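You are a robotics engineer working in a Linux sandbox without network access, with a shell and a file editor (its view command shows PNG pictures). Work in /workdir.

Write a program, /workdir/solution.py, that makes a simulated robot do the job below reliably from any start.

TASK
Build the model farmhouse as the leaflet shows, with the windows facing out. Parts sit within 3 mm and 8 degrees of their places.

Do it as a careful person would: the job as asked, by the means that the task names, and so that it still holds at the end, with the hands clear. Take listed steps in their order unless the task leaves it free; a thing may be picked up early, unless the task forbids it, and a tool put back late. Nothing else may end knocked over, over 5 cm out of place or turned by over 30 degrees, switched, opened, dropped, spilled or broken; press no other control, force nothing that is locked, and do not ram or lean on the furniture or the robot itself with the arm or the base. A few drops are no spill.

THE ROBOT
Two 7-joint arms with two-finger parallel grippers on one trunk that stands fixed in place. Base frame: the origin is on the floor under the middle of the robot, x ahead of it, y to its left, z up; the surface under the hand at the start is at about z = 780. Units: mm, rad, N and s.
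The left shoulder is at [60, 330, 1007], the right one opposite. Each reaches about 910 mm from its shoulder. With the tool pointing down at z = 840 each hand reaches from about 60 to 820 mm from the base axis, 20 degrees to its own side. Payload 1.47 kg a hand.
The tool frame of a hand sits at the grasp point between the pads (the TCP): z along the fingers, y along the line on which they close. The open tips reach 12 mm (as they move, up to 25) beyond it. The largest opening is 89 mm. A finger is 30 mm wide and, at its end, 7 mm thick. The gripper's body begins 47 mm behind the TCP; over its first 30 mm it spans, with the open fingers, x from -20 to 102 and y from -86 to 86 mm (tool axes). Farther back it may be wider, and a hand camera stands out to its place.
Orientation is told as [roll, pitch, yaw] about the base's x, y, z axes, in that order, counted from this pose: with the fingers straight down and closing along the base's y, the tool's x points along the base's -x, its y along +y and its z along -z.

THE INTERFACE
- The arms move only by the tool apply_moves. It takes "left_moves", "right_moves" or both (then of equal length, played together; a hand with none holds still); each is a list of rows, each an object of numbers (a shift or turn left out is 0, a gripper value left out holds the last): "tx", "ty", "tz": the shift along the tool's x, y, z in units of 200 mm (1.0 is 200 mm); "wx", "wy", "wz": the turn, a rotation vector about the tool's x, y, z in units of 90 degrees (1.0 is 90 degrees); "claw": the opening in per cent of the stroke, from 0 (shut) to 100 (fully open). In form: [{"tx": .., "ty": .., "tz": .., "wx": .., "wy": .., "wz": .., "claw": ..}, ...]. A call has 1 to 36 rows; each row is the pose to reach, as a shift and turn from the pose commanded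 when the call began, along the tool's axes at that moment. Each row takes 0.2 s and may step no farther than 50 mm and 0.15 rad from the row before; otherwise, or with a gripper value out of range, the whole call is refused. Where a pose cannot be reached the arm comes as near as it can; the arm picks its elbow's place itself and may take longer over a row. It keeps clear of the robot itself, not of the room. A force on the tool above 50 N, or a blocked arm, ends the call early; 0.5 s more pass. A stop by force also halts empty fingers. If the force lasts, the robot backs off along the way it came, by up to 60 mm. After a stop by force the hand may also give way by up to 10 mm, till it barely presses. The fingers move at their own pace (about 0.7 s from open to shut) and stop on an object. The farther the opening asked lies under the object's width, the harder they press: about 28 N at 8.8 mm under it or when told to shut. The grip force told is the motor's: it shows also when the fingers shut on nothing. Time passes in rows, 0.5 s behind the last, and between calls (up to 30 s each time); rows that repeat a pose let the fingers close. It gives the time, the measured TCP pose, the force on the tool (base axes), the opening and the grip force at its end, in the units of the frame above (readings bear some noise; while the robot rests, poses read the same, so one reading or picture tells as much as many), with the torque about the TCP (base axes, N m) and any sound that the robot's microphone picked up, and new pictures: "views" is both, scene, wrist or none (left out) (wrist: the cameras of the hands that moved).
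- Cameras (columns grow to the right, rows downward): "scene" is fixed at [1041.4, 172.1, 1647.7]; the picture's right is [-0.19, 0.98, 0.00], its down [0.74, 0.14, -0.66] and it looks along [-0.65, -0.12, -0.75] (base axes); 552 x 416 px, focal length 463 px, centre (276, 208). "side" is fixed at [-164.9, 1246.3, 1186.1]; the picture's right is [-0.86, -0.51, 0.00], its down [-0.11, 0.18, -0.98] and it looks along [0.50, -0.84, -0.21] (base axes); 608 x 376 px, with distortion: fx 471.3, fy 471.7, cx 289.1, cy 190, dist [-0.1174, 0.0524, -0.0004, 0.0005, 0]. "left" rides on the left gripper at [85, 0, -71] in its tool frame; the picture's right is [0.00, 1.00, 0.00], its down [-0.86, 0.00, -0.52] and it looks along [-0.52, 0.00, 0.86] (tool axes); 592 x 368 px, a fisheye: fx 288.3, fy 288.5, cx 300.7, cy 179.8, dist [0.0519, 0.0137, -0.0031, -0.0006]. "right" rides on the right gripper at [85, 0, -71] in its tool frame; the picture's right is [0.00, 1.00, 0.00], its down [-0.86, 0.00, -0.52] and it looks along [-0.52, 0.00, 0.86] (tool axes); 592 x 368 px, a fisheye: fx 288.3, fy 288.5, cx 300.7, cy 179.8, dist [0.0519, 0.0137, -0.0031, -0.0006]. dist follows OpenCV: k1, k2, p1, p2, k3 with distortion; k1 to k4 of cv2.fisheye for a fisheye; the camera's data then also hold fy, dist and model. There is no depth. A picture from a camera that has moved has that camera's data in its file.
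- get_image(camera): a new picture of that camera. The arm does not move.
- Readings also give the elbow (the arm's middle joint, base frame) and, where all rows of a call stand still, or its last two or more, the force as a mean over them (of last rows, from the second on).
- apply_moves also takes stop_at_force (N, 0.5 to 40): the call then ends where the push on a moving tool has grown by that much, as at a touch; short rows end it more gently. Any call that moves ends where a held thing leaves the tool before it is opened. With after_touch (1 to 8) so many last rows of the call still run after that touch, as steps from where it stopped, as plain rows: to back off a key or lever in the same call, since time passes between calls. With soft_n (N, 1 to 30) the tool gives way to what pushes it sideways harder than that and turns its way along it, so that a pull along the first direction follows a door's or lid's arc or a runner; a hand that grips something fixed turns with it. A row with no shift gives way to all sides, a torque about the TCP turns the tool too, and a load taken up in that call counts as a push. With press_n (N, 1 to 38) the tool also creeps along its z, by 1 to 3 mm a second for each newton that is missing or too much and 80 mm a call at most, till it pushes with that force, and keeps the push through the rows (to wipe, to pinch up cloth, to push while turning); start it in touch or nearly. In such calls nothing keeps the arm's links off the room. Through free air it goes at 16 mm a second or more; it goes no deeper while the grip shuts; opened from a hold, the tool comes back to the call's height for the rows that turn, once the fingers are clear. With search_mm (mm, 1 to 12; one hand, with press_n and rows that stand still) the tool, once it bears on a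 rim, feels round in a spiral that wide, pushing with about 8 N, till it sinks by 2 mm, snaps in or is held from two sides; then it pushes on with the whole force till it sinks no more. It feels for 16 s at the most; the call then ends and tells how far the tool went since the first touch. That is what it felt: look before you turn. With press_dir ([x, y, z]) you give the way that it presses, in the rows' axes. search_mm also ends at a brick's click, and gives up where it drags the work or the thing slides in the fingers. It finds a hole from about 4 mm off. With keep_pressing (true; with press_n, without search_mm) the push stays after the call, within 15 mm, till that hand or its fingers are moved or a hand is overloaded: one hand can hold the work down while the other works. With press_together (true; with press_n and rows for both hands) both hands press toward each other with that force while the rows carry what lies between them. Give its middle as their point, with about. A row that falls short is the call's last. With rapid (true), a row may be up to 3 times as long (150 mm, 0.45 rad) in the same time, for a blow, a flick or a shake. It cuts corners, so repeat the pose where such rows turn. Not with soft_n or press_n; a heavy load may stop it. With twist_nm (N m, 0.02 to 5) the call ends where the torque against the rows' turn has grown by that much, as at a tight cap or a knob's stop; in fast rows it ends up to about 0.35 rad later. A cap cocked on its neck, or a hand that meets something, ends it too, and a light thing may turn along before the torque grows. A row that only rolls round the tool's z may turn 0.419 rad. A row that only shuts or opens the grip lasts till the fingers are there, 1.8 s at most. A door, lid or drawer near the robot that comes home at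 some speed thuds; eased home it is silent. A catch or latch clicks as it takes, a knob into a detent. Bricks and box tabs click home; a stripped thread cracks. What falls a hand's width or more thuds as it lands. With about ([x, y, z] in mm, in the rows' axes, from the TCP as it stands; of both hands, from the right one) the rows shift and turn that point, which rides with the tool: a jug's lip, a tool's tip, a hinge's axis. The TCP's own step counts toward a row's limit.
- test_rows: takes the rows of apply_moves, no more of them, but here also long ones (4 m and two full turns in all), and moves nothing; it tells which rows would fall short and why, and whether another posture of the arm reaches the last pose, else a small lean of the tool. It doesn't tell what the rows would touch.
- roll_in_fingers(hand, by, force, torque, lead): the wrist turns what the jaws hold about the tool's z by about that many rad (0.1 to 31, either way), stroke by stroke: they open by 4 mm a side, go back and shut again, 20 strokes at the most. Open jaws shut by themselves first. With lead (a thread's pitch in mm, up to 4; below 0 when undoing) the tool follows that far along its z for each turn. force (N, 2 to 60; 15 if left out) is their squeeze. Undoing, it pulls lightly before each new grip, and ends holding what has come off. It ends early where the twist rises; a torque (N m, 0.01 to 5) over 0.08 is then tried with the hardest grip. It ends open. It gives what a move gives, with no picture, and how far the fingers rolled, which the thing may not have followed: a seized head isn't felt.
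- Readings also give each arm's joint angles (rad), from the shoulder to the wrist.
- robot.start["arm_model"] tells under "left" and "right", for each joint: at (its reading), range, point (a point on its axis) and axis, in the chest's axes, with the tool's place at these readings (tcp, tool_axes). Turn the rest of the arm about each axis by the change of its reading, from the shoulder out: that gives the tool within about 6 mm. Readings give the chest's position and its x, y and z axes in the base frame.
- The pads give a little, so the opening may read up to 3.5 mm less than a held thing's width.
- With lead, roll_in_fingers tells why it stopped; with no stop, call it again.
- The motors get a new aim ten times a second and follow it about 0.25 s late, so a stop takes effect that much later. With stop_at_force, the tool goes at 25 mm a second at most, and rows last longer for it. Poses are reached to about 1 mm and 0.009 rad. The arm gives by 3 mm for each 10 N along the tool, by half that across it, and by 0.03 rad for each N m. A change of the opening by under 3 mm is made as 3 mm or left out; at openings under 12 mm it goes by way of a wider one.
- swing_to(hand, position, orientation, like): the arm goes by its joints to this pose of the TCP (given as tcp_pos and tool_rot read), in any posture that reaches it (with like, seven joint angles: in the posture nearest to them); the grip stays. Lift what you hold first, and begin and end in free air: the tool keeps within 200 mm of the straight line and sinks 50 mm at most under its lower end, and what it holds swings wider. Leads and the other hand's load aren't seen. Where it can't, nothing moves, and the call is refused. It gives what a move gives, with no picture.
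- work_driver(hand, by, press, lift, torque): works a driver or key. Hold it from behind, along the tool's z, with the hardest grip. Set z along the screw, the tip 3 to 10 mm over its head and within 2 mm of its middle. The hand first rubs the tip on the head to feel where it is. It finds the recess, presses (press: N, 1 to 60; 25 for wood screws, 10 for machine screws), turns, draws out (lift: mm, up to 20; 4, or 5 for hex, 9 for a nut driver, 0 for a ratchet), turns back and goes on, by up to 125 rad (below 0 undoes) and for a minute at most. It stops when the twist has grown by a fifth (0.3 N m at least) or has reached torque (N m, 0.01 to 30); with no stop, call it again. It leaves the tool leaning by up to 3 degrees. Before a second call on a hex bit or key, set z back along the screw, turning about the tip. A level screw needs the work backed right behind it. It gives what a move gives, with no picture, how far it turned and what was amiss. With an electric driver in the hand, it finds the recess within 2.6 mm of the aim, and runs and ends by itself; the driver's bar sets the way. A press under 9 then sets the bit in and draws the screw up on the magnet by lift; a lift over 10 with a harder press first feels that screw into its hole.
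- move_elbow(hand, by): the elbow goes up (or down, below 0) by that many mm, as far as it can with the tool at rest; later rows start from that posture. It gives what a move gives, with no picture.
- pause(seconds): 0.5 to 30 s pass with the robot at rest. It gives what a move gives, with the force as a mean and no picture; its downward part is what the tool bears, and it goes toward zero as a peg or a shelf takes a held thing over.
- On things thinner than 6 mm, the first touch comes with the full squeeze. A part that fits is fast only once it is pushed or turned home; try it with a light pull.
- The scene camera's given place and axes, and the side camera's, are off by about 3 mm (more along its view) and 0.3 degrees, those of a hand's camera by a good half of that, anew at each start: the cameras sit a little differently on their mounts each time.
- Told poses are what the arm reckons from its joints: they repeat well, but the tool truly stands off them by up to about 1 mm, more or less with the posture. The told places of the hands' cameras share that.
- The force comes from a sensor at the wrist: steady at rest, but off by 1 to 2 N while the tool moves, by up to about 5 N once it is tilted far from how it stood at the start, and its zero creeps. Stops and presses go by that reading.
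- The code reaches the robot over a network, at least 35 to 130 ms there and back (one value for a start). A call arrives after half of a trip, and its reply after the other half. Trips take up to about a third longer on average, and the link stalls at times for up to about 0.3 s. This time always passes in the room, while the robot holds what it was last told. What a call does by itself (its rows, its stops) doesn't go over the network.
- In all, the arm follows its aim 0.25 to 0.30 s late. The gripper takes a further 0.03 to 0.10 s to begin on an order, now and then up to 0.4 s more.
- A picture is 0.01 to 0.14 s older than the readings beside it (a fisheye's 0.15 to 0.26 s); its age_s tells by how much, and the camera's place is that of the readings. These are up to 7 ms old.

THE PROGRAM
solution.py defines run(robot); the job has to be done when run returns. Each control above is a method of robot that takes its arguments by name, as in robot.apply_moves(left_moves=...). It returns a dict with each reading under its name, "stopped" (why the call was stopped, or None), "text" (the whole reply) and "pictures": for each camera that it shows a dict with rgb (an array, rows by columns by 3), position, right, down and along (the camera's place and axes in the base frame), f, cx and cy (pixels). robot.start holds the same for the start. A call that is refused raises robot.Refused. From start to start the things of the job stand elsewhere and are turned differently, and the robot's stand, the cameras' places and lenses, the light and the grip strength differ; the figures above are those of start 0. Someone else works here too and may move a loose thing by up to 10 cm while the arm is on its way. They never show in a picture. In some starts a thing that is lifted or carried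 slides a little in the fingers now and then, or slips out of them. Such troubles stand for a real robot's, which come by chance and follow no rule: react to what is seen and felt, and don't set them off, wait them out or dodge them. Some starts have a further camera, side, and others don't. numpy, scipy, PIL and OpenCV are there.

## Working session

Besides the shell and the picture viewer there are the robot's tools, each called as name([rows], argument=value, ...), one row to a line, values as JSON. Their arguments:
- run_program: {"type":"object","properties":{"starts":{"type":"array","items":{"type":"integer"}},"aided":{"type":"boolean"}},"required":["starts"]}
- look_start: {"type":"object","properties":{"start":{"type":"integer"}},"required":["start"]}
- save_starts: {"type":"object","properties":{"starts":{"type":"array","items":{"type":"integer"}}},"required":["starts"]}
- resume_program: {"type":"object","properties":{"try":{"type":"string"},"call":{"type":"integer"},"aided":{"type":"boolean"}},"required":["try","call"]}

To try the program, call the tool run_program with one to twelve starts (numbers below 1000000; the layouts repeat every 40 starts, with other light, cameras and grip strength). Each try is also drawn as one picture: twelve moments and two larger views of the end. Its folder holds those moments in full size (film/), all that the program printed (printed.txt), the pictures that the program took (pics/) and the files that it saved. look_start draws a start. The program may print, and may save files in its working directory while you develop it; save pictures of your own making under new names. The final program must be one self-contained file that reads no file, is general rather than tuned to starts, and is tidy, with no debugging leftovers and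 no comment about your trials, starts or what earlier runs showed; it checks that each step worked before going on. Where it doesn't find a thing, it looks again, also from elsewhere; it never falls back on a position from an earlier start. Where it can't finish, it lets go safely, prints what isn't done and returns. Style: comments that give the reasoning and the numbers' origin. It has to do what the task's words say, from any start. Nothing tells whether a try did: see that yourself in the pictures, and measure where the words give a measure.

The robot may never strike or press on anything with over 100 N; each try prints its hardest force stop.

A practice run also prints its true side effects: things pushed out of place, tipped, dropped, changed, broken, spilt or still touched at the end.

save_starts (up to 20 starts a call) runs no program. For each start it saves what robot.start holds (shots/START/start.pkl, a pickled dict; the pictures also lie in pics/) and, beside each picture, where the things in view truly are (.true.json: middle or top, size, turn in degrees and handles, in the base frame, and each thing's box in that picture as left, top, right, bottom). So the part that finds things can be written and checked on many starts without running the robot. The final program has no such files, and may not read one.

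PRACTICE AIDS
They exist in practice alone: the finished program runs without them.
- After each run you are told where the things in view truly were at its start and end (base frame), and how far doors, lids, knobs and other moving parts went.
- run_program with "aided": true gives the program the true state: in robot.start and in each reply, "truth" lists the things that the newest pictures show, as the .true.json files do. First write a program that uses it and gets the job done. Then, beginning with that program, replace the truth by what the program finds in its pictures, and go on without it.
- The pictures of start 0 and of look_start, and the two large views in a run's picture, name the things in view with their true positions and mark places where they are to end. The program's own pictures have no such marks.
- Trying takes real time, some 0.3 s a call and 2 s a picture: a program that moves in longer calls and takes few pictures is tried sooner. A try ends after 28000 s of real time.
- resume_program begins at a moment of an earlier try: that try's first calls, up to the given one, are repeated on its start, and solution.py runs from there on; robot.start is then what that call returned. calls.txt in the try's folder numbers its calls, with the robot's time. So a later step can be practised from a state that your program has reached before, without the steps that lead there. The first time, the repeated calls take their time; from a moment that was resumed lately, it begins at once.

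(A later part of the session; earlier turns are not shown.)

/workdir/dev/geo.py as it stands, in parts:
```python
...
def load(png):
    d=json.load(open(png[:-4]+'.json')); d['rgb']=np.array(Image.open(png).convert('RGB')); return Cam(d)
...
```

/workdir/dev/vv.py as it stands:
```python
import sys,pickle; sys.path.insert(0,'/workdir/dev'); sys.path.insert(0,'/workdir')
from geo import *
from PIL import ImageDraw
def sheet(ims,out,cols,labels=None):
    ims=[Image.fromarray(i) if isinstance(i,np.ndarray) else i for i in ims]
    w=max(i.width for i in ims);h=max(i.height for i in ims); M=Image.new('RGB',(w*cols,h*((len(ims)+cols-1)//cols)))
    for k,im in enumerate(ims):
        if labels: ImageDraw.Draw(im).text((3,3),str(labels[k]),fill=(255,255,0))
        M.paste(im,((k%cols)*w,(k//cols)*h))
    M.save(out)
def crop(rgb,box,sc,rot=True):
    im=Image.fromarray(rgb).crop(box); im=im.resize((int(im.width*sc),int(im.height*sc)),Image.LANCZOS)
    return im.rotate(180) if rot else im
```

```bash
cd /workdir; cat src/a_geometry.py src/c_view.py
```

```text
import itertools

import cv2
import numpy as np
from scipy import ndimage
from scipy.spatial import ConvexHull
from scipy.spatial.transform import Rotation

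# ----------------------------------------------------------------------------------------------
# Geometry. A pose is a 4 x 4 matrix; lengths are mm, angles are degrees unless said otherwise.
# ----------------------------------------------------------------------------------------------
X, Y, Z = np.eye(3)


def turn(axis, degrees):
    T = np.eye(4)
    T[:3, :3] = cv2.Rodrigues(np.radians(degrees) * np.asarray(axis, float))[0]
    return T


def shift(x=0.0, y=0.0, z=0.0):
    T = np.eye(4)
    T[:3, 3] = x, y, z
    return T


def inv(T):
    out = np.eye(4)
    out[:3, :3] = T[:3, :3].T
    out[:3, 3] = -T[:3, 3] @ T[:3, :3]
    return out


def apply(T, points):
    return np.asarray(points) @ T[:3, :3].T + T[:3, 3]


def unit(v):
    v = np.asarray(v, float)
    return v / np.maximum(np.linalg.norm(v, axis=-1, keepdims=True), 1e-9)


def dot(a, b):
    return np.einsum('...i,...i->...', a, b)


def rotvec(R):
    return Rotation.from_matrix(R[:3, :3]).as_rotvec()


def nudge(T, step):
    """T shifted by step[:3] and turned about its own origin by step[3:] (rad), in outer axes."""
    out = T.copy()
    out[:3, :3] = cv2.Rodrigues(np.asarray(step[3:], float))[0] @ T[:3, :3]
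    out[:3, 3] += step[:3]
    return out


def difference(A, B):
    """The step that nudges B onto A."""
    return np.concatenate([A[:3, 3] - B[:3, 3], rotvec(A[:3, :3] @ B[:3, :3].T)])


def apart(A, B):
    step = difference(A, B)
    return np.linalg.norm(step[:3]), np.degrees(np.linalg.norm(step[3:]))


def box(x, y, z, paint):
    """A single number stands for a range that is even about zero."""
    ranges = [(-r, r) if np.isscalar(r) else r for r in (x, y, z)]
    return np.array(list(itertools.product(*ranges)), float), paint


def prism(outline_xz, y, paint):
    ends = (-y, y) if np.isscalar(y) else y
    return np.array([(x, e, z) for x, z in outline_xz for e in ends], float), paint


def lathe(profile_rz, paint, x=0.0, y=0.0, sides=20):
    angles = np.arange(sides) * 2 * np.pi / sides
    return np.array([(x + r * np.cos(a), y + r * np.sin(a), z)
                     for r, z in profile_rz for a in angles]), paint


class Solid:
    """A union of convex pieces, each given as (corners, paint), for ray and distance queries."""

    def __init__(self, pieces):
        self.pieces = pieces
        self.hulls = [ConvexHull(corners) for corners, _ in pieces]
        planes = [h.equations[np.unique(h.equations.round(4) + 0.0, axis=0, return_index=True)[1]]
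                  for h in self.hulls]
        self.starts = np.cumsum([0] + [len(p) for p in planes[:-1]])
        self.planes = np.vstack(planes).astype(np.float32)
        self.corners = np.vstack([corners for corners, _ in pieces])
        self.low, self.high = self.corners.min(0), self.corners.max(0)
        self.middle = (self.low + self.high) / 2
        self.radius = np.linalg.norm(self.corners - self.middle, axis=1).max()

    def gaps(self, points):
        """Distance of each point from each piece (below 0 inside; too small off a corner)."""
        heights = self.planes[:, :3] @ points.T.astype(np.float32) + self.planes[:, 3:]
        return np.maximum.reduceat(heights, self.starts).T

    def hides(self, eye, points):
        """Which of the points have a piece between them and the eye."""
        hidden = np.zeros(len(points), bool)
        rays = points - eye
        nearest = np.clip(rays @ (self.middle - eye) / dot(rays, rays), 0, 1)
        close = np.linalg.norm(eye + nearest[:, None] * rays - self.middle, axis=1) < self.radius
        if close.any():
            slope = self.planes[:, :3] @ rays[close].T.astype(np.float32)
            slope[np.abs(slope) < 1e-6] = 1e-6
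            crossing = -(self.planes[:, :3] @ eye.astype(np.float32) + self.planes[:, 3])[:, None] / slope
            enter = np.maximum.reduceat(np.where(slope < 0, crossing, 0), self.starts)
            leave = np.minimum.reduceat(np.where(slope > 0, crossing, 1), self.starts)
            hidden[close] = (np.maximum(enter, 0) < np.minimum(leave, 1)).any(0)
        return hidden


class Shape(Solid):
    """A solid with sample points on its edges (to fit it to pictures) and on its faces."""

    def __init__(self, pieces, spacing=2.5):
        super().__init__(pieces)
        self.paints = np.array([paint for _, paint in pieces])
        self._sample_edges(spacing)
        self._sample_faces(spacing)

    def _cover(self, points, owner):
        """The other piece that each point lies in, or -1."""
        gaps = self.gaps(points)
        gaps[np.arange(len(points)), owner] = 1
        return np.where(gaps.min(1) < 0, gaps.argmin(1), -1)

    def _sample_edges(self, spacing):
        rows, first = [], 0
        for k, hull in enumerate(self.hulls):
            for i, j in {(min(i, j), max(i, j)) for i, near in enumerate(hull.neighbors) for j in near}:
                normals = hull.equations[[i, j], :3]
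                if normals[0] @ normals[1] > 0.9999:
                    continue
                a, b = np.intersect1d(hull.simplices[i], hull.simplices[j])
                along = hull.points[b] - hull.points[a]
                inward, widths = [], []
                for plane, other in ((hull.equations[i], normals[1]), (hull.equations[j], normals[0])):
                    way = unit(np.cross(plane[:3], along))
                    inward.append(-way if way @ other > 0 else way)
                    face = hull.points[np.abs(hull.points @ plane[:3] + plane[3]) < 1e-3]
                    widths.append(((face - hull.points[a]) @ inward[-1]).max())
                count = max(1, round(np.linalg.norm(along) / spacing))
                rows += [(first + a, first + b, (n + 0.5) / count, k, normals, inward, widths) for n in range(count)]
            first += len(hull.points)
        a, b, share, owner, normals, inward, widths = map(np.array, zip(*rows))
        points = self.corners[a] + share[:, None] * (self.corners[b] - self.corners[a])
        # An edge shows where both its faces lie bare, or where one runs into another paint.
        cover = np.stack([self._cover(points + 0.1 * normals[:, f] + 0.15 * inward[:, f], owner) for f in (0, 1)], 1)
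        bare = cover < 0
        seam = (bare.sum(1) == 1) & (self.paints[cover.max(1)] != self.paints[owner])
        keep = bare.all(1) | seam
        self.edge_ends, self.edge_share = np.stack([a, b], 1)[keep], share[keep]
        self.edge, self.edge_way = points[keep], unit(self.corners[b] - self.corners[a])[keep]
        self.edge_normals, self.edge_widths = normals[keep], widths[keep]
        self.edge_bare, self.edge_paint = bare[keep], self.paints[owner[keep]]
        self.edge_out = unit((normals * bare[..., None]).sum(1))[keep]
        self.edge_sharp = dot(normals[:, 0], normals[:, 1])[keep] < np.cos(np.radians(33))

    def _sample_faces(self, spacing):
        random = np.random.default_rng(0)
        points, normals, owner = [], [], []
        for k, hull in enumerate(self.hulls):
            corners = hull.points[hull.simplices]
            area = np.linalg.norm(np.cross(corners[:, 1] - corners[:, 0], corners[:, 2] - corners[:, 0]), axis=1) / 2
            count = int(area.sum() / (1.2 * spacing) ** 2) + 4
            face = np.searchsorted(np.cumsum(area), (np.arange(count) + 0.5) / count * area.sum())
            points.append(np.einsum('ij,ijk->ik', random.dirichlet((1, 1, 1), count), corners[face]))
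            normals.append(hull.equations[face, :3])
            owner.append(np.full(count, k))
        points, normals, owner = map(np.concatenate, (points, normals, owner))
        keep = self._cover(points + 0.1 * normals, owner) < 0
        self.face, self.face_normal, self.face_paint = points[keep], normals[keep], self.paints[owner[keep]]


# ----------------------------------------------------------------------------------------------
# Pictures, and fitting a shape's edges to them.
# ----------------------------------------------------------------------------------------------
class View:
    """One picture of a hand camera. mount corrects the told place of the camera; blockers are
    the (solid, pose) pairs of the robot and its load that may stand in the picture."""

    def __init__(self, picture, mount=np.eye(4), blockers=()):
        axes = np.array([picture['right'], picture['down'], picture['along']]).T
        self.told = shift(*picture['position'])
        self.told[:3, :3] = Rotation.from_matrix(axes).as_matrix()
        self.focal = np.array([picture['f'], picture['fy']])
        self.centre = np.array([picture['cx'], picture['cy']])
        self.dist = np.array(picture['dist'])
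        self.rgb = np.asarray(picture['rgb'], np.float32)
        self.size = np.array(self.rgb.shape[1::-1])
        self.smooth = cv2.GaussianBlur(self.rgb, (0, 0), 0.7)
        self.slopes = [cv2.Scharr(self.smooth, cv2.CV_32F, 1 - k, k, scale=1 / 32) for k in (0, 1)]
        self.blockers = list(blockers)
        self.remount(mount)

    def remount(self, mount):
        self.pose = self.told @ mount
        self.eye = self.pose[:3, 3]

    def project(self, points):
        """OpenCV's fisheye model."""
        q = (points - self.eye) @ self.pose[:3, :3]
        off_axis = np.maximum(np.hypot(q[..., 0], q[..., 1]), 1e-9)
        angle = np.minimum(np.arctan2(off_axis, q[..., 2]), 1.5)
        a2, k = angle * angle, self.dist
        scale = angle * (1 + a2 * (k[0] + a2 * (k[1] + a2 * (k[2] + a2 * k[3])))) / off_axis
        return q[..., :2] * scale[..., None] * self.focal + self.centre

    def sees(self, points, others=(), border=4):
        pixels = self.project(points)
        seen = ((pixels > border) & (pixels < self.size - 1 - border)).all(-1)
        for solid, T in [*self.blockers, *others]:
            if seen.any():
                back = inv(T)
                seen[seen] = ~solid.hides(apply(back, self.eye), apply(back, points[seen]))
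        return seen


def sample(image, pixels):
    flat = pixels.reshape(len(pixels), -1, 2).astype(np.float32)
    values = cv2.remap(image, flat, None, cv2.INTER_LINEAR, borderMode=cv2.BORDER_REPLICATE)
    return values.reshape(pixels.shape[:-1] + image.shape[2:])


def visible_edges(shape, T, view, others):
    """The edge samples that should show in the picture, and which of them lie on the outline."""
    to_eye = apply(inv(T), view.eye) - shape.edge
    distance = np.linalg.norm(to_eye, axis=1, keepdims=True)
    facing = np.einsum('ifk,ik->if', shape.edge_normals, to_eye / distance)
    front = (facing > 0) & shape.edge_bare
    outline = front.sum(1) == 1
    # The two edges of a face that looks under 2.5 px wide blur into one: keep the outer one only.
    sliver = (front & (facing * shape.edge_widths * view.focal[0] / distance < 2.5)).any(1)
    index = np.flatnonzero(outline | (front.all(1) & shape.edge_sharp & ~sliver))
    lifted = apply(T, shape.edge[index] + 0.4 * shape.edge_out[index])
    index = index[view.sees(lifted, [(shape, T), *others])]
    return index, outline[index], (sliver & shape.edge_sharp)[index]


def match_edges(shape, T, view, visible, reach):
    """Looks across each visible edge sample, up to reach px, for the picture's edge. Gives the
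    points, how many px they move across the edge per mm, the px to go, and a weight of 0 to 1."""
    index, outline, sliver = visible
    points = apply(T, shape.edge[index])
    pixels = view.project(points)
    per_mm = (view.project(points[:, None] + 0.1 * np.eye(3)) - pixels[:, None]) / 0.1
    along = np.einsum('ik,ikj->ij', shape.edge_way[index] @ T[:3, :3].T, per_mm)
    end_on = np.linalg.norm(along, axis=1) < 0.2 * np.linalg.norm(per_mm, axis=(1, 2))
    along = unit(along)
    across = along[:, ::-1] * [1, -1]
    steps = np.arange(-np.ceil(reach) - 1, np.ceil(reach) + 1.1, 0.5)
    grid = (pixels[:, None, None] + steps[:, None, None] * across[:, None, None]
            + np.array([-1.0, 1.0])[:, None] * along[:, None, None])
    dx, dy = (sample(slope, grid).mean(2) for slope in view.slopes)
    slope_across = np.linalg.norm(dx * across[:, None, :1] + dy * across[:, None, 1:], axis=2)
    slope_along = np.linalg.norm(dx * along[:, None, :1] + dy * along[:, None, 1:], axis=2)
    # Contrast counts against the local brightness, so that dark parts and dim rooms score alike.
    light = sample(view.smooth, grid[:, :, 0]).mean(2) + 30
    contrast = np.maximum(slope_across - 1.5 * slope_along - 1.0, 0) / light
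    before, here, after = slope_across[:, :-2], slope_across[:, 1:-1], slope_across[:, 2:]
    strength = np.where((here >= before) & (here > after), contrast[:, 1:-1], 0)
    strength = strength / (strength + 0.04)
    best = (strength * np.exp(-(steps[1:-1] / reach) ** 2)).argmax(1)
    a, b, c, strength = (v[np.arange(len(best)), best] for v in (before, here, after, strength))
    offset = steps[1:-1][best] + 0.25 * (a - c) / np.minimum(a - 2 * b + c, -1e-6) * (strength > 0)
    weight = strength * np.where(outline, 1, 0.6) * np.where(sliver, 0.4, 1) * ~end_on
    return points, np.einsum('ikj,ij->ik', per_mm, across), offset, weight


def twist_rows(points, per_mm, origin):
    """How the edge offsets change with a nudge about origin."""
    return np.hstack([per_mm, np.cross(points - origin, per_mm)])
```

```bash
cd /workdir; cat dev/lib.py dev/xbase.py dev/param.py dev/fingerfit.py
```

```text
import sys,glob,pickle,time
sys.path[:0]=['/workdir/src','/workdir/dev']
for _f in sorted(glob.glob('/workdir/src/[a-z]_*.py')): exec(compile(open(_f).read(),_f,'exec'))
from PIL import Image, ImageDraw
from vv import sheet
def overlay(view,items,others=(),box=None,sc=3,centre=None,half=(80,60),match=False,gain=1.0,rot=True):
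    if box is None:
        if centre is None: centre=apply(items[0][1],items[0][0].middle)
        c=view.project(np.array(centre,float)); box=(int(c[0]-half[0]),int(c[1]-half[1]),int(c[0]-half[0])+2*half[0],int(c[1]-half[1])+2*half[1])
    im=Image.fromarray(np.clip(view.rgb*gain,0,255).astype(np.uint8)).crop(box); im=im.resize((int(im.width*sc),int(im.height*sc)),Image.BICUBIC); d=ImageDraw.Draw(im)
    for k,(sh,T) in enumerate(items):
        vis=visible_edges(sh,T,view,[o for j,o in enumerate(items) if j!=k]+list(others))
        if len(vis[0])==0: continue
        px=(view.project(apply(T,sh.edge[vis[0]]))+.5-box[:2])*sc
        for (u,v),o in zip(px,vis[1]):
            col=(0,255,255) if o else (255,0,255)
            d.rectangle([u-.5,v-.5,u+.5,v+.5],fill=col) if sc>=2 else d.point([u,v],fill=col)
    return im.rotate(180) if rot else im
import numpy as np, cv2, time, pickle
from scipy.spatial.transform import Rotation as Rot
R0=np.diag([-1.,1,-1])
def rz(a): return Rot.from_euler('z',a,degrees=True).as_matrix()
def ry(a): return Rot.from_euler('y',a,degrees=True).as_matrix()
def rx(a): return Rot.from_euler('x',a,degrees=True).as_matrix()
CAM_P=np.array([85,0,-71.]); CAM_A=np.array([-0.517,0,0.856])
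class X:
    def __init__(s,robot):
        s.r=robot; s.last=dict(robot.start); s.n=0
    def upd(s,rep):
        s.last.update(rep); return rep
    def pose(s,h):
        return np.array(s.last[h+'_tcp_pos']), Rot.from_euler('xyz',s.last[h+'_tool_rot']).as_matrix()@R0
    def rows(s,h,p,R,claw=None,step=45,astep=0.14):
        p0,Ra=s.pose(h); d=Ra.T@(np.array(p,float)-p0); w=Rot.from_matrix(Ra.T@R).as_rotvec()
        n=max(1,int(np.ceil(max(np.linalg.norm(d)/step,np.linalg.norm(w)/astep))))
        rows=[]
        for i in range(1,n+1):
            a=d*i/n/200; b=w*i/n/(np.pi/2)
            row=dict(tx=a[0],ty=a[1],tz=a[2],wx=b[0],wy=b[1],wz=b[2])
            row={k:float(v) for k,v in row.items()}
            if claw is not None: row['claw']=claw
            rows.append(row)
        return rows
    def go(s,h,p,R,claw=None,step=45,hold=0,**kw):
        while True:
            rows=s.rows(h,p,R,claw,step)
            more=len(rows)>34
            rows=rows[:34]; rows+= [rows[-1]]*hold
            rep=s.upd(s.r.apply_moves(**{h+'_moves':rows},**kw))
            if rep['stopped'] or not more: break
        e=np.linalg.norm(s.pose(h)[0]-p)
        if e>2 or rep['stopped'] or getattr(s,'verbose',0): print('go',h,np.round(p,1),'err',np.round(s.pose(h)[0]-p,1),'rot',round(np.degrees(Rot.from_matrix(s.pose(h)[1].T@R).magnitude()),2),'stop',rep['stopped'],'F',rep[h+'_wrist_force'],'gap',rep[h+'_finger_gap'],'t',rep['time_s'])
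        return rep
    def pic(s,cam):
        rep=s.upd(s.r.get_image(camera=cam)); return rep['pictures'][cam]
    def look(s,h,target,R,dist,**kw):
        p=np.array(target,float)-R@CAM_A*dist-R@CAM_P
        s.go(h,p,R,hold=2,**kw); return s.pic(h)
"""parametric part models for measuring"""
import numpy as np
from a_geometry import *
def beam(p,paint,L,n0,n1):
    w,h,c=p['bw'],p['bh'],p['core']
    return [box(n0,w,h,paint)]+[box((s*n0,s*n1),w,c,paint) for s in(-1,1)]+[box((s*n1,s*L),w,h,paint) for s in (-1,1)]
def moved(pieces,T): return [(apply(T,c),m) for c,m in pieces]
def short(p): return beam(p,'pine',p['sL'],p['s0'],p['s1'])
def long_(p): return beam(p,'larch',p['lL'],p['l0'],p['l1'])
def window(p): return long_(p)+[box((s*p['wx']-p['ww'],s*p['wx']+p['ww']),(-7.5,-p['bw']),(p['wz0'],p['wz1']),'white') for s in(-1,1)]
def gable(p):
    return [prism([(-p['gL'],p['gn']),(-p['gL'],p['ge']),(0,p['ga']),(p['gL'],p['ge']),(p['gL'],p['gn'])],p['gw'],'larch'),box(p['l0'],p['gw'],(0,p['gn']),'larch')]+[box((s*p['l1'],s*p['gL']),p['gw'],(0,p['gn']),'larch') for s in(-1,1)]
def trough(p): return [box(p['tx'],p['ty'],(0,p['tz']),'stone'),box(p['twx'],p['twy'],(p['tz'],p['tz']+.3),'water')]
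def chimney(p): return [box(p['cb'],p['cb'],(0,p['cz0']),'white'),box(p['cc'],p['cc'],(p['cz0'],p['cz1']),'red')]
def spire(p): return [lathe([(p['pr'],0),(p['pr'],p['pz0']),(p['pr1'],p['pz1'])],'red'),lathe([(p['pr1'],p['pz1']),(p['pr2'],p['pz2'])],'red')]
def turret(p): return [lathe([(p['ur'],0),(p['ur'],p['uz0'])],'larch'),lathe([(p['ur1'],p['uz0']),(p['ur1'],p['uz1'])],'larch'),lathe([(p['ur'],p['uz1']),(p['ur'],p['uz2'])],'larch'),lathe([(p['up'],p['uz2']),(p['up'],p['uz3'])],'pine',sides=12)]
def balcony(p):
    x,y0,y1,f,h,t=p['ax'],p['ay0'],p['ay1'],p['af'],p['ah'],p['at']
    return [box(x,(y0,y1),(0,f),'dark'),box(x,(y0,y0+p['at2']),(f,h),'dark')]+[box((s*(x-t),s*x),(y0+p['at2'],y1),(f,h),'dark') for s in(-1,1)]+[lathe([(p['ahr'],f),(p['ahr'],f+.3)],'hole',s*p['ahx'],p['ahy'],12) for s in (-1,1)]
def roof(p):
    # ridge along y, pin toward -y, chimney seat toward +x,+y
    ps=[prism([(0,p['rz0']),(0,p['rz1']),(s*p['rx1'],p['re1']),(s*p['rx0'],p['re0'])],p['ry'],'slate') for s in(-1,1)]
    ps+=[box(p['rw'],p['ryr'],(p['rb'],p['rt']),'dark'),lathe([(p['rp'],p['rt']),(p['rp'],p['rpz'])],'pine',0,p['rpy'],12)]
    cx,cy=p['rcx'],p['rcy']
    ps+=[box((cx-p['rs'],cx+p['rs']),(cy-p['rs'],cy+p['rs']),(15,p['rsz']),'white'),box((cx-p['rq'],cx+p['rq']),(cy-p['rq'],cy+p['rq']),(p['rsz'],p['rqz']),'pine')]
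    return ps
def base(p):
    # origin: middle of the walls at the foot; front is -y; trough side +x
    x0,x1,y0,y1,t=p['bx0'],p['bx1'],p['by0'],p['by1'],p['bt']
    ps=[box((x0,x1),(y0,y1),(0,t),'lawn'),box(p['hx'],p['hy'],(t,p['hz']),'white')]
    for s in(-1,1): ps+=moved(short(p),shift(s*p['sx'],0,p['sz'])@turn(Z,90))
    ps+=[box(p['ex'],(p['ey'],-p['hy']),(p['ez0'],p['ez1']),'dark')]
    ps+=[lathe([(p['epr'],p['ez1']),(p['epr'],p['epz'])],'pine',s*p['epx'],p['epy'],12) for s in(-1,1)]
    ps+=[box((p['qx0'],p['qx1']),(p['qy0'],p['qy1']),(t,t+.3),'pit')]
    return ps
P0=dict(bw=7,bh=9,core=4.5,sL=54,s0=28,s1=44,lL=64,l0=38,l1=54,wx=19,ww=5.5,wz0=-6,wz1=6,gL=64,gn=4.5,ge=13,ga=40,gw=7,
 tx=9,ty=23,tz=18,twx=6,twy=20,cb=8,cc=9,cz0=29,cz1=32,pr=11,pz0=9,pr1=4,pz1=22,pr2=1,pz2=35,ur=9.5,uz0=10,ur1=8,uz1=28,uz2=32,up=2.5,uz3=41,
 ax=34,ay0=-10,ay1=10,af=3,ah=22,at=3,at2=3,ahr=3,ahx=20,ahy=1,
 rz0=30,rz1=34.5,rx1=77,re1=4,rx0=75.5,re0=0,ry=65,rw=7,ryr=65,rb=32,rt=47,rp=2.5,rpz=56,rpy=-40,rcx=35,rcy=35,rs=8,rsz=27,rq=3.5,rqz=36,
 bx0=-97,bx1=99,by0=-87,by1=61,bt=12,hx=52,hy=42,hz=48,sx=46,sz=48,ex=34,ey=-68,ez0=44,ez1=48,epr=2,epz=56,epx=20,epy=-55,qx0=71,qx1=91,qy0=-73,qy1=-25)
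MAKE=dict(short=short,long=long_,window=window,gable=gable,trough=trough,chimney=chimney,spire=spire,turret=turret,balcony=balcony,roof=roof,base=base)
import sys; sys.path.insert(0,'/workdir/dev')
from lib import *
def tipz(g): return 12+np.sqrt(55**2-(35.465-(88.7-g)/2)**2)-42.04
def rounded(w,z0,z1,c):
    k=c*.293
    return [(s*x,z) for s in(-1,1) for x,z in [(w,z0+c),(w-c,z0),(w,z1-c),(w-k,z1-k),(w-c,z1)]]
def fingers(p,g):
    h,t=g/2,tipz(g); out=[]
    for s in(-1,1):
        out+=[prism(rounded(p['pw'],t-p['p0'],t-p['p1'],p['pc']),(s*(h+p['y0']),s*(h+p['y1'])),'black'),
              prism(rounded(p['w'],t-p['z0'],t-p['z1'],p['c']),(s*(h+p['y1']),s*(h+p['y2'])),'black'),
              prism(rounded(p['rw'],t-45,t-p['r1'],p['rc']),(s*(h+p['y2']),s*(h+p['y3'])),'black')]
    return out
def knuckles(g):
    h,t=g/2,tipz(g)
    return Solid([(np.array([(x,s*y,z) for x in(-15,15) for y,z in[(h,t-40),(h+5,t-34),(h+17,t-34),(h+50,t-66),(h+44,t-86),(12,-70),(12,-60)]]),'k') for s in(-1,1)])
P0=dict(pw=14.7,p0=38.5,p1=1.5,pc=3,y0=0,y1=2,y2=7,y3=14,w=16,z0=40,z1=0.5,c=4,rw=7.3,r1=9.5,rc=3.5)
def TT(pr): T=shift(*pr[0]);T[:3,:3]=pr[1]; return T
M0=shift(85,0,-71); a=np.radians(31.15); M0[:3,:3]=np.array([[0,1,0],[-np.cos(a),0,-np.sin(a)],[-np.sin(a),0,np.cos(a)]]).T
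items=[];Ms=[]
for s in range(30):
    st=pickle.load(open(f'/workdir/shots/{s}/start.pkl','rb'))
    for h in('left','right'):
        T=shift(*st[h+'_tcp_pos']); T[:3,:3]=Rotation.from_euler('xyz',st[h+'_tool_rot']).as_matrix()@np.diag([-1,1,-1.])
        v=View(st['pictures'][h]); Ms.append(difference(inv(T)@v.told,M0)); items.append([v,st[h+'_finger_gap'],2*s+(h=='right')])
print('told-M0',np.mean(Ms,0).round(4),np.std(Ms,0).round(4))
L=pickle.load(open('/workdir/runs/006_start0/views.pkl','rb'))
for i in(2,4,10,15,20,25): items.append([View(L[i]),L[i]['all']['right'][1],1])
mount=[np.eye(4) for _ in range(60)]; p=dict(P0); keys=list(p); nk=len(keys)
for reach,dims in[(7,.005),(5,.005),(4,.01),(3,.05),(2,.3),(2,1),(1.5,1),(1.5,1),(1.5,1)]:
    n=nk+360; H=np.zeros((n,n)); g=np.zeros(n); rs=[]; cache={}
    for v,gap,m in items:
        gap=round(gap,1)
        if gap not in cache:
            sh=Shape(fingers(p,gap),1.5); cache[gap]=sh,np.array([np.vstack([c for c,_ in fingers({**p,q:p[q]+.1},gap)])-sh.corners for q in keys])*10,knuckles(gap)
        sh,dC,kn=cache[gap]; v.told=M0; v.remount(mount[m]); I=np.eye(4)
        idx,o,sl=visible_edges(sh,I,v,[(kn,I)]); far=sh.edge[idx]+.6*sh.edge_out[idx]; far=far+unit(far-v.eye)*60
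        k=o&~sh.hides(v.eye,far)&~kn.hides(v.eye,far); vis=idx[k],o[k],sl[k]*False
        P,pm,r,w=match_edges(sh,I,v,vis,reach); w=w/(1+(r/(0.35*reach))**2)/0.5**2*(1 if gap>80 else 5)
        J=np.zeros((len(P),n)); e=sh.edge_ends[vis[0]]; s=sh.edge_share[vis[0]][None,:,None]
        J[:,:nk]=np.einsum('qik,ik->iq',dC[:,e[:,0]]*(1-s)+dC[:,e[:,1]]*s,pm)
        tw=-twist_rows(P,pm,v.eye); R=M0[:3,:3]; c=nk+6*m; J[:,c:c+3]=tw[:,:3]@R; J[:,c+3:c+6]=tw[:,3:]@R
        H+=J.T@(J*w[:,None]); g+=J.T@(w*r); rs.append((w@r**2,w.sum()))
    pri=np.concatenate([np.full(nk,1/dims**2),np.tile([1,1,.35]+[1/.002**2]*3,60)]); cur=np.concatenate([[p[q]-P0[q] for q in keys]]+[difference(m,np.eye(4)) for m in mount])
    x=np.linalg.solve(H+np.diag(pri),g-pri*cur); p={q:p[q]+x[j] for j,q in enumerate(keys)}
    mount=[nudge(m,x[nk+6*j:][:6]) for j,m in enumerate(mount)]; rs=np.sum(rs,0); print(reach,np.sqrt(rs[0]/rs[1]).round(3),rs[1].round())
print({k:round(float(v),2) for k,v in p.items()})
D=np.array([difference(m,np.eye(4)) for m in mount])*[1,1,1,57.3,57.3,57.3]; print(D.mean(0).round(2),D.std(0).round(2),D[:2].round(2),sep='\n')
ims=[]
for j in(1,14,61,64):
    v,gap,m=items[j]; v.remount(mount[m]); v.rgb=255*(v.rgb/255)**.6; ims.append(overlay(v,[(Shape(fingers(p,gap),1.5),np.eye(4))],[(knuckles(gap),np.eye(4))],box=(390,210,500,355) if gap>80 else (305,200,415,345),sc=4,rot=False))
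sheet(ims,'/workdir/pics/m1.png',4)
```

```bash
cd /workdir; cat dev/vv.py dev/geo.py lst.py stats.py mont.py; cat solution.py; python lst.py 0 | head -30; python -c "
import pickle
m=pickle.load(open('dev/meas.pkl','rb')); print({k:round(float(v),2) for k,v in m[0].items()})
st=pickle.load(open('shots/0/start.pkl','rb')); print(st.keys()); print(st['arm_model'])
"
```

```text
import sys,pickle; sys.path.insert(0,'/workdir/dev'); sys.path.insert(0,'/workdir')
from geo import *
from PIL import ImageDraw
def sheet(ims,out,cols,labels=None):
    ims=[Image.fromarray(i) if isinstance(i,np.ndarray) else i for i in ims]
    w=max(i.width for i in ims);h=max(i.height for i in ims); M=Image.new('RGB',(w*cols,h*((len(ims)+cols-1)//cols)))
    for k,im in enumerate(ims):
        if labels: ImageDraw.Draw(im).text((3,3),str(labels[k]),fill=(255,255,0))
        M.paste(im,((k%cols)*w,(k//cols)*h))
    M.save(out)
def crop(rgb,box,sc,rot=True):
    im=Image.fromarray(rgb).crop(box); im=im.resize((int(im.width*sc),int(im.height*sc)),Image.LANCZOS)
    return im.rotate(180) if rot else im
import numpy as np, cv2, json
from PIL import Image
class Cam:
    def __init__(s,d):
        s.d=d; s.p=np.array(d['position'],float)
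        R=np.array([d['right'],d['down'],d['along']],float); u,_,v=np.linalg.svd(R); s.R=u@v
        s.fx=d['f']; s.fy=d.get('fy',d['f']); s.cx=d['cx']; s.cy=d['cy']; s.model=d.get('model'); s.k=np.array(d.get('dist',[0]*5),float)
        s.rgb=d.get('rgb')
    def proj(s,P):
        q=(np.asarray(P,float)-s.p)@s.R.T
        if s.model=='fisheye':
            r=np.hypot(q[...,0],q[...,1]); t=np.arctan2(r,q[...,2]); t2=t*t; k=s.k
            td=t*(1+t2*(k[0]+t2*(k[1]+t2*(k[2]+t2*k[3])))); sc=td/np.maximum(r,1e-9)
            x,y=q[...,0]*sc,q[...,1]*sc
        else:
            x,y=q[...,0]/q[...,2],q[...,1]/q[...,2]; k=s.k; r2=x*x+y*y; g=1+r2*(k[0]+r2*(k[1]+r2*k[4]))
            x,y=x*g+2*k[2]*x*y+k[3]*(r2+2*x*x), y*g+k[2]*(r2+2*y*y)+2*k[3]*x*y
        return np.stack([x*s.fx+s.cx,y*s.fy+s.cy],-1)
    def ray(s,uv):
        uv=np.asarray(uv,float); x=(uv[...,0]-s.cx)/s.fx; y=(uv[...,1]-s.cy)/s.fy; k=s.k
        if s.model=='fisheye':
            td=np.hypot(x,y); t=td.copy()
            for _ in range(20):
                t2=t*t; t=td/(1+t2*(k[0]+t2*(k[1]+t2*(k[2]+t2*k[3]))))
            sc=np.sin(t)/np.maximum(td,1e-9); q=np.stack([x*sc,y*sc,np.cos(t)],-1)
        else:
            a,b=x,y
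            for _ in range(20):
                r2=a*a+b*b; g=1+r2*(k[0]+r2*(k[1]+r2*k[4])); a,b=x/g,y/g
            q=np.stack([a,b,np.ones_like(a)],-1); q/=np.linalg.norm(q,axis=-1,keepdims=True)
        return q@s.R
    def onz(s,uv,z):
        r=s.ray(uv); return s.p+r*((z-s.p[2])/r[...,2])[...,None]
def load(png):
    d=json.load(open(png[:-4]+'.json')); d['rgb']=np.array(Image.open(png).convert('RGB')); return Cam(d)
def tri(pairs):
    A=np.zeros((3,3));b=np.zeros(3)
    for c,uv in pairs:
        r=c.ray(uv); M=np.eye(3)-np.outer(r,r); A+=M;b+=M@c.p
    P=np.linalg.solve(A,b); return P,[np.round(c.proj(P)-uv,1) for c,uv in pairs]
def plane_view(c,o,ex,ey,w,h,res):
    u,v=np.meshgrid(np.arange(int(w/res))*res,np.arange(int(h/res))*res)
    P=np.array(o,float)+u[...,None]*np.array(ex,float)+v[...,None]*np.array(ey,float)
    m=c.proj(P).astype(np.float32)
    return cv2.remap(c.rgb,m[...,0],m[...,1],cv2.INTER_CUBIC)
import json,glob,sys
for s in map(int,sys.argv[1:]):
    seen={}
    for f in sorted(glob.glob(f'shots/{s}/pics/*.true.json')):
        d=json.load(open(f))
        for t in d['things']:
            seen[(t['name'],tuple(t['centre']))]=t
        if set(d)-{'time_s','things'}: print(d.keys())
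    print('start',s,len(seen))
    for k in sorted(seen):
        t=seen[k]; print('  ',{a:b for a,b in t.items() if a!='box'})
import json,glob,sys,pickle,os
for s in range(40):
    if not os.path.exists(f'shots/{s}'): continue
    seen={}
    for f in sorted(glob.glob(f'shots/{s}/pics/*.true.json')):
        d=json.load(open(f))
        for t in d['things']:
            seen[(t['name'],tuple(t['centre']))]=t
    st=pickle.load(open(f'shots/{s}/start.pkl','rb'))
    b=[t for t in seen.values() if t['name']=='farmhouse base'][0]
    print(s,len(seen),b['centre'],b['yaw'],b['foot_top_z'],list(st['pictures']),[round(x) for x in st['pictures']['scene']['position']],st['left_tcp_pos'],st['right_tcp_pos'])
    print('     ',[(t['name'],t['tilt'],t['foot_top_z']) for t in seen.values() if t['tilt']!=0], sorted(set(t['name'] for t in seen.values())-{'farmhouse base','long beam','short beam','window beam','model balcony','model gable','model water trough'}))
import sys
from PIL import Image, ImageDraw
def mont(files,out,cols=3,scale=1,labels=None):
    ims=[Image.open(f).convert('RGB') for f in files]
    w=int(max(i.width for i in ims)*scale);h=int(max(i.height for i in ims)*scale)
    rows=(len(ims)+cols-1)//cols
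    M=Image.new('RGB',(w*cols,h*rows))
    for k,im in enumerate(ims):
        if scale!=1: im=im.resize((int(im.width*scale),int(im.height*scale)),Image.LANCZOS)
        d=ImageDraw.Draw(im); d.text((3,3),labels[k] if labels else files[k][-40:],fill=(255,255,0))
        M.paste(im,((k%cols)*w,(k//cols)*h))
    M.save(out)
if __name__=='__main__':
    mont(sys.argv[4:],sys.argv[1],int(sys.argv[2]),float(sys.argv[3]))
import sys; sys.path.insert(0,'/workdir/dev')
from xbase import *
def run(robot):
    x=X(robot); log=[]; h='right'
    x.go('left',[330,420,1100],R0)
    x.go(h,[440,55,960],R0); x.go(h,[440,55,890],R0,hold=2)
    cmd=np.zeros(3)
    steps=[(0,0,0),(0,0,0),(.3,0,0),(.3,0,0),(.3,0,0),(-.5,0,0),(-.5,0,0),(0,.5,0),(0,.5,0),(0,-1,0),(0,0,1),(0,0,1),(0,0,-2),(0,0,-20),(0,0,20),(0,0,-20),(0,0,10),(0,0,10),(20,0,0),(-20,0,0),(0,30,0),(0,-30,0),(0,0,-45),(0,0,45),(0,0,0)]
    for s in steps:
        cmd+=s; row=dict(tx=s[0]/200,ty=s[1]/200,tz=s[2]/200)
        t=time.time(); rep=x.upd(robot.apply_moves(right_moves=[row]*2,views='wrist')); t=time.time()-t
        pic=rep['pictures'][h]; pic['tcp']=x.pose(h); pic['cmd']=cmd.copy(); pic['q']=rep['right_joint angles']; pic['t']=t; log.append(pic)
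    pickle.dump(log,open('views.pkl','wb'))
    for rows in ([dict(tz=-.1)]*1,[dict(tz=-.1*k/10) for k in range(30)]):
        t=time.time(); rep=robot.apply_moves(right_moves=rows); print(len(rows),time.time()-t)
    t=time.time(); print(robot.test_rows(right_moves=[dict(tz=.1),dict(wz=1.,ty=-.5),dict(wz=2.,ty=-.5),dict(wz=3.,ty=-.5),dict(wz=4.,ty=-.5)])['text'],time.time()-t)
    t=time.time(); print(robot.test_rows(right_moves=[dict(tz=.1),dict(wz=-.5,ty=-.5),dict(wz=-1.,ty=-.5),dict(wz=-1.5,ty=-.5)])['text'],time.time()-t)
    t=time.time(); print(robot.test_rows(right_moves=[dict(tz=.1),dict(tx=.5,ty=1.7,tz=-.3)])['text'],time.time()-t)
start 0 16
   {'name': 'farmhouse base', 'centre': [447.0, 55.0, 817.0], 'size': [196.0, 148.0, 57.0], 'yaw': -90.0, 'tilt': 0, 'foot_top_z': [789.0, 846.0]}
   {'name': 'long beam', 'centre': [357.0, 407.0, 798.0], 'size': [128.0, 14.0, 18.0], 'yaw': 0.0, 'tilt': 0, 'foot_top_z': [789.0, 807.0]}
   {'name': 'long beam', 'centre': [357.0, 448.0, 798.0], 'size': [128.0, 14.0, 18.0], 'yaw': 0.0, 'tilt': 0, 'foot_top_z': [789.0, 807.0]}
   {'name': 'long beam', 'centre': [358.0, 366.0, 798.0], 'size': [128.0, 14.0, 18.0], 'yaw': 0.0, 'tilt': 0, 'foot_top_z': [789.0, 807.0]}
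   {'name': 'long beam', 'centre': [369.0, 487.0, 798.0], 'size': [128.0, 14.0, 18.0], 'yaw': 4.0, 'tilt': 0, 'foot_top_z': [789.0, 807.0]}
   {'name': 'model balcony', 'centre': [387.0, -96.0, 800.0], 'size': [72.0, 22.0, 22.0], 'yaw': 119.0, 'tilt': 0, 'foot_top_z': [789.0, 811.0]}
   {'name': 'model gable', 'centre': [313.0, -321.0, 809.0], 'size': [128.0, 14.0, 40.0], 'yaw': -90.0, 'tilt': 0, 'foot_top_z': [789.0, 829.0]}
   {'name': 'model water trough', 'centre': [317.0, 23.0, 798.0], 'size': [18.0, 46.0, 18.0], 'yaw': 38.0, 'tilt': 0, 'foot_top_z': [789.0, 807.0]}
   {'name': 'short beam', 'centre': [358.0, 202.0, 798.0], 'size': [108.0, 14.0, 18.0], 'yaw': 0.0, 'tilt': 0, 'foot_top_z': [789.0, 807.0]}
   {'name': 'short beam', 'centre': [358.0, 243.0, 798.0], 'size': [108.0, 14.0, 18.0], 'yaw': 0.0, 'tilt': 0, 'foot_top_z': [789.0, 807.0]}
   {'name': 'short beam', 'centre': [358.0, 284.0, 798.0], 'size': [108.0, 14.0, 18.0], 'yaw': 0.0, 'tilt': 0, 'foot_top_z': [789.0, 807.0]}
   {'name': 'short beam', 'centre': [358.0, 325.0, 798.0], 'size': [108.0, 14.0, 18.0], 'yaw': 0.0, 'tilt': 0, 'foot_top_z': [789.0, 807.0]}
   {'name': 'short beam', 'centre': [548.0, 309.0, 798.0], 'size': [108.0, 14.0, 18.0], 'yaw': -66.0, 'tilt': 0, 'foot_top_z': [789.0, 807.0]}
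   {'name': 'short beam', 'centre': [555.0, 484.0, 798.0], 'size': [108.0, 14.0, 18.0], 'yaw': -164.0, 'tilt': 0, 'foot_top_z': [789.0, 807.0]}
   {'name': 'window beam', 'centre': [467.0, 275.0, 798.0], 'size': [128.0, 15.0, 18.0], 'yaw': -90.0, 'tilt': 0, 'foot_top_z': [789.0, 807.0]}
   {'name': 'window beam', 'centre': [467.0, 440.0, 798.0], 'size': [128.0, 15.0, 18.0], 'yaw': -90.0, 'tilt': 0, 'foot_top_z': [789.0, 807.0]}
{'bw': 6.74, 'bh': 8.31, 'core': 4.02, 'sL': 53.54, 's0': 27.93, 's1': 43.79, 'lL': 63.44, 'l0': 37.9, 'l1': 53.88, 'wx': 19.12, 'ww': 4.94, 'wz0': -6.45, 'wz1': 5.65, 'gL': 63.71, 'gn': 4.67, 'ge': 11.45, 'ga': 39.84, 'gw': 6.91, 'tx': 8.51, 'ty': 22.32, 'tz': 17.72, 'twx': 5.86, 'twy': 18.92, 'cb': 8.88, 'cc': 9.66, 'cz0': 28.99, 'cz1': 32.35, 'pr': 12.41, 'pz0': 9.14, 'pr1': 5.09, 'pz1': 20.81, 'pr2': 0.98, 'pz2': 34.75, 'ur': 9.95, 'uz0': 11.48, 'ur1': 8.99, 'uz1': 28.6, 'uz2': 32.57, 'up': 2.61, 'uz3': 41.31, 'ax': 35.37, 'ay0': -10.69, 'ay1': 10.74, 'af': 3.69, 'ah': 21.48, 'at': 3.51, 'at2': 3.56, 'ahr': 3.35, 'ahx': 19.78, 'ahy': 0.95, 'rz0': 30.6, 'rz1': 35.82, 'rx1': 77.93, 're1': 1.71, 'rx0': 75.54, 're0': -2.86, 'ry': 65.83, 'rw': 7.74, 'ryr': 65.59, 'rb': 32.0, 'rt': 47.24, 'rp': 2.6, 'rpz': 57.17, 'rpy': -39.86, 'rcx': 37.88, 'rcy': 34.0, 'rs': 8.94, 'rsz': 27.47, 'rq': 3.77, 'rqz': 37.36, 'bx0': -97.74, 'bx1': 97.63, 'by0': -87.85, 'by1': 59.55, 'bt': 11.54, 'hx': 52.59, 'hy': 42.78, 'hz': 47.32, 'sx': 45.88, 'sz': 47.69, 'ex': 33.81, 'ey': -69.76, 'ez0': 42.86, 'ez1': 47.51, 'epr': 1.96, 'epz': 55.47, 'epx': 19.96, 'epy': -56.9, 'qx0': 69.86, 'qx1': 89.38, 'qy0': -75.82, 'qy1': -28.46}
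dict_keys(['stopped', 'text', 'time_s', 'left_tcp_pos', 'left_tool_rot', 'left_wrist_force', 'left_torque', 'left_finger_gap', 'left_gripper_force', 'left_joint angles', 'left_elbow', 'right_tcp_pos', 'right_tool_rot', 'right_wrist_force', 'right_torque', 'right_finger_gap', 'right_gripper_force', 'right_joint angles', 'right_elbow', 'chest position', 'chest axes', 'pictures', 'arm_model'])
{'left': {'at': [1.12661, -0.65799, -0.43197, 2.04291, -0.26285, 1.70588, -2.39896], 'range': [[-3.05433, 3.05433], [-2.02458, 2.05949], [-3.05433, 3.05433], [-0.05236, 3.15905], [-3.05433, 3.05433], [-1.65806, 3.10669], [-3.05433, 3.05433]], 'point': [[60.0, 330.0, 0.0], [60.0, 330.0, 0.0], [-17.0, 491.8, 231.8], [19.1, 467.2, 261.0], [275.6, 259.7, 381.3], [275.6, 259.7, 381.3], [331.8, 208.5, 284.3]], 'axis': [[0.0, 0.0, -1.0], [0.903, 0.4297, 0.0], [0.2628, -0.5522, -0.7912], [0.6777, 0.6893, -0.256], [-0.7311, 0.6688, -0.1347], [0.6748, 0.738, 0.0016], [-0.0011, -0.0011, 1.0]], 'slides': [False, False, False, False, False, False, False], 'tcp': [331.9, 208.7, 134.5], 'tool_axes': [[-1.0, -0.0019, -0.0011], [-0.0019, 1.0, 0.0011], [0.0011, 0.0011, -1.0]]}, 'right': {'at': [0.074, 0.2152, 0.55013, 1.41005, -0.10961, 1.54636, -2.52514], 'range': [[-3.05433, 3.05433], [-2.02458, 2.05949], [-3.05433, 3.05433], [-0.05236, 3.15905], [-3.05433, 3.05433], [-1.65806, 3.10669], [-3.05433, 3.05433]], 'point': [[60.0, -330.0, 0.0], [60.0, -330.0, 0.0], [122.4, -325.4, 286.2], [164.0, -294.8, 276.7], [449.8, -102.8, 345.7], [449.8, -102.8, 345.7], [511.8, -58.7, 248.7]], 'axis': [[0.0, 0.0, 1.0], [-0.074, 0.9973, 0.0], [0.213, 0.0158, 0.9769], [-0.5724, 0.8124, 0.1117], [0.8157, 0.578, -0.0234], [-0.5781, 0.816, 0.0023], [-0.0004, 0.0025, -1.0]], 'slides': [False, False, False, False, False, False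, False], 'tcp': [511.8, -58.3, 98.9], 'tool_axes': [[-1.0, 0.0002, 0.0004], [0.0002, 1.0, 0.0025], [-0.0004, 0.0025, -1.0]]}}
```

View /workdir/start0/pics/000_scene.png

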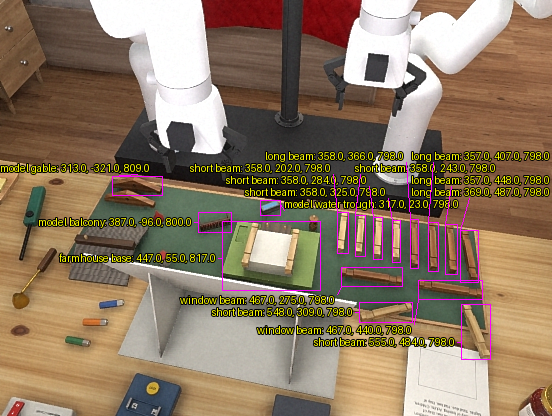

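```bash
cd /workdir; python stats.py | cut -c1-220; ls shots/1/pics; python mont.py pics/m1.png 3 1.0 $(for s in 1 3 4 6 11 17 24 25 27; do ls shots/$s/pics/*scene.png; done)
```

```text
0 16 [447.0, 55.0, 817.0] -90.0 [789.0, 846.0] ['scene', 'right', 'left', 'side'] [1041, 172, 1648] [332.0, 208.6, 1141.4] [511.9, -58.3, 1105.8]
      [] []
1 16 [447.0, -143.0, 817.0] -90.0 [789.0, 846.0] ['scene', 'right', 'left', 'side'] [996, 164, 1680] [447.6, 118.9, 1059.0] [373.0, -273.5, 1086.6]
      [('long beam', 90, [780.0, 794.0])] []
2 16 [451.0, -100.0, 817.0] -90.0 [789.0, 846.0] ['scene', 'right', 'left', 'side'] [839, 326, 1684] [381.4, 87.6, 1095.2] [385.7, -255.0, 1124.1]
      [] []
3 16 [701.0, -100.0, 817.0] -90.0 [789.0, 846.0] ['scene', 'right', 'left', 'side'] [327, -586, 1778] [366.0, 138.3, 1126.5] [396.3, -238.9, 1045.5]
      [] []
4 16 [443.0, 9.0, 817.0] -90.0 [789.0, 846.0] ['scene', 'right', 'left', 'side'] [977, 192, 1746] [411.6, 211.5, 1050.5] [382.9, -81.3, 1093.2]
      [('long beam', 90, [780.0, 794.0]), ('short beam', 8, [780.0, 813.0])] []
5 16 [499.0, -55.0, 817.0] 0.0 [789.0, 846.0] ['scene', 'right', 'left', 'side'] [113, -774, 1576] [357.5, 160.1, 1093.2] [361.4, -148.6, 1109.0]
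      [] []
6 16 [443.0, 64.0, 817.0] -90.0 [789.0, 846.0] ['scene', 'right', 'left', 'side'] [108, 851, 1474] [366.6, 282.4, 1094.3] [515.8, -68.0, 1105.7]
      [('model gable', 90, [780.0, 794.0])] []
7 16 [501.0, -50.0, 817.0] -90.0 [789.0, 846.0] ['scene', 'right', 'left', 'side'] [102, 797, 1499] [351.7, 172.3, 1118.3] [412.8, -210.5, 1082.5]
      [('window beam', 8, [780.0, 814.0])] []
8 16 [513.0, -195.0, 817.0] 85.0 [789.0, 846.0] ['scene', 'right', 'left', 'side'] [754, 405, 1712] [435.6, 155.3, 1051.6] [336.3, -201.6, 1145.0]
      [] []
9 16 [401.0, 50.0, 817.0] -90.0 [789.0, 846.0] ['scene', 'right', 'left', 'side'] [513, -781, 1457] [369.3, 361.1, 1100.4] [462.1, -23.8, 1135.9]
      [('short beam', 9, [780.0, 813.0]), ('short beam', 8, [780.0, 813.0])] []
10 16 [401.0, 50.0, 817.0] -90.0 [789.0, 846.0] ['scene', 'right', 'left', 'side'] [-34, 3, 1491] [346.3, 307.1, 1150.5] [385.5, -64.5, 1067.5]
      [('window beam', 8, [780.0, 815.0])] []
11 16 [401.0, -50.0, 817.0] -90.0 [789.0, 846.0] ['scene', 'right', 'left', 'side'] [800, -560, 1619] [431.9, 165.1, 1065.1] [413.9, -207.2, 1087.9]
      [('short beam', 90, [780.0, 794.0])] []
12 16 [401.0, -100.0, 817.0] -90.0 [789.0, 846.0] ['scene', 'right', 'left', 'side'] [991, 337, 1512] [429.1, 173.9, 1053.4] [415.9, -203.1, 1065.2]
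      [('long beam', 7, [780.0, 814.0])] []
13 16 [551.0, -150.0, 817.0] -90.0 [789.0, 846.0] ['scene', 'right', 'left', 'side'] [1098, -116, 1696] [504.5, 75.0, 1127.7] [405.9, -222.2, 1059.7]
      [] []
14 16 [451.0, -50.0, 817.0] -90.0 [789.0, 846.0] ['scene', 'right', 'left', 'side'] [1028, 121, 1668] [359.3, 155.3, 1084.5] [349.9, -175.2, 1149.9]
      [('short beam', 10, [780.0, 813.0])] []
15 16 [401.0, 0.0, 817.0] -90.0 [789.0, 846.0] ['scene', 'right', 'left', 'side'] [-34, 2, 1491] [340.9, 193.1, 1147.2] [381.9, -86.1, 1075.3]
      [] []
16 16 [501.0, 50.0, 817.0] -90.0 [789.0, 846.0] ['scene', 'right', 'left', 'side'] [583, -761, 1498] [333.9, 204.6, 1145.5] [373.9, -116.0, 1112.1]
      [] []
17 16 [551.0, -100.0, 817.0] -90.0 [789.0, 846.0] ['scene', 'right', 'left', 'side'] [971, -388, 1766] [367.9, 134.0, 1125.0] [410.6, -213.2, 1062.6]
      [('short beam', 90, [780.0, 794.0])] []
18 16 [375.0, -95.0, 817.0] -155.0 [789.0, 846.0] ['scene', 'right', 'left', 'side'] [968, -91, 1741] [373.1, 117.1, 1109.7] [353.1, -168.7, 1105.7]
      [] []
19 16 [545.0, -80.0, 817.0] -91.0 [789.0, 846.0] ['scene', 'right', 'left', 'side'] [687, -615, 1727] [381.1, 91.4, 1081.6] [362.0, -149.9, 1142.4]
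      [] []
20 16 [393.0, -148.0, 817.0] -90.0 [789.0, 846.0] ['scene', 'right', 'left', 'side'] [816, 417, 1596] [385.1, 70.5, 1144.4] [332.5, -205.8, 1140.2]
      [] []
21 16 [551.0, -100.0, 817.0] -90.0 [789.0, 846.0] ['scene', 'right', 'left', 'side'] [227, -861, 1556] [384.0, 77.5, 1063.6] [353.1, -170.9, 1138.5]
      [('long beam', 8, [780.0, 814.0])] []
22 16 [483.0, -167.0, 817.0] -90.0 [789.0, 846.0] ['scene', 'right', 'left', 'side'] [856, -530, 1702] [436.7, 153.9, 1061.0] [430.2, -252.2, 1121.8]
      [('short beam', 22, [779.0, 813.0])] []
23 16 [451.0, -100.0, 817.0] -90.0 [789.0, 846.0] ['scene', 'right', 'left', 'side'] [931, 489, 1453] [381.8, 88.1, 1123.8] [411.3, -211.9, 1096.3]
      [] []
24 16 [401.0, 0.0, 817.0] -90.0 [789.0, 846.0] ['scene', 'right', 'left', 'side'] [873, -424, 1656] [438.6, 221.3, 1094.5] [445.8, -123.7, 1046.2]
      [('long beam', 8, [780.0, 815.0]), ('short beam', 90, [780.0, 794.0])] []
25 16 [501.0, 50.0, 817.0] -90.0 [789.0, 846.0] ['scene', 'right', 'left', 'side'] [791, -488, 1732] [445.2, 466.2, 1112.0] [389.1, -44.4, 1051.5]
      [('long beam', 90, [780.0, 794.0])] []
26 16 [401.0, -100.0, 817.0] -90.0 [789.0, 846.0] ['scene', 'right', 'left', 'side'] [912, 429, 1605] [440.3, 142.3, 1063.6] [405.3, -222.6, 1057.3]
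      [('long beam', 15, [780.0, 811.0])] []
27 16 [401.0, 50.0, 817.0] -90.0 [789.0, 846.0] ['scene', 'right', 'left', 'side'] [624, -733, 1483] [447.5, 291.5, 1118.0] [387.0, -60.5, 1095.9]
      [('long beam', 90, [780.0, 794.0]), ('long beam', 8, [780.0, 814.0])] []
28 16 [401.0, 50.0, 817.0] -90.0 [789.0, 846.0] ['scene', 'right', 'left', 'side'] [-2, 750, 1586] [406.0, 392.3, 1102.3] [317.5, -43.2, 1147.8]
      [] []
29 16 [517.0, 31.0, 817.0] -87.0 [789.0, 846.0] ['scene', 'right', 'left', 'side'] [698, -601, 1618] [328.9, 212.5, 1142.7] [375.2, -111.7, 1092.1]
      [] []
000_left.json
000_left.png
000_left.true.json
000_right.json
000_right.png
000_right.true.json
000_scene.json
000_scene.png
000_scene.true.json
000_side.json
000_side.png
000_side.true.json
```

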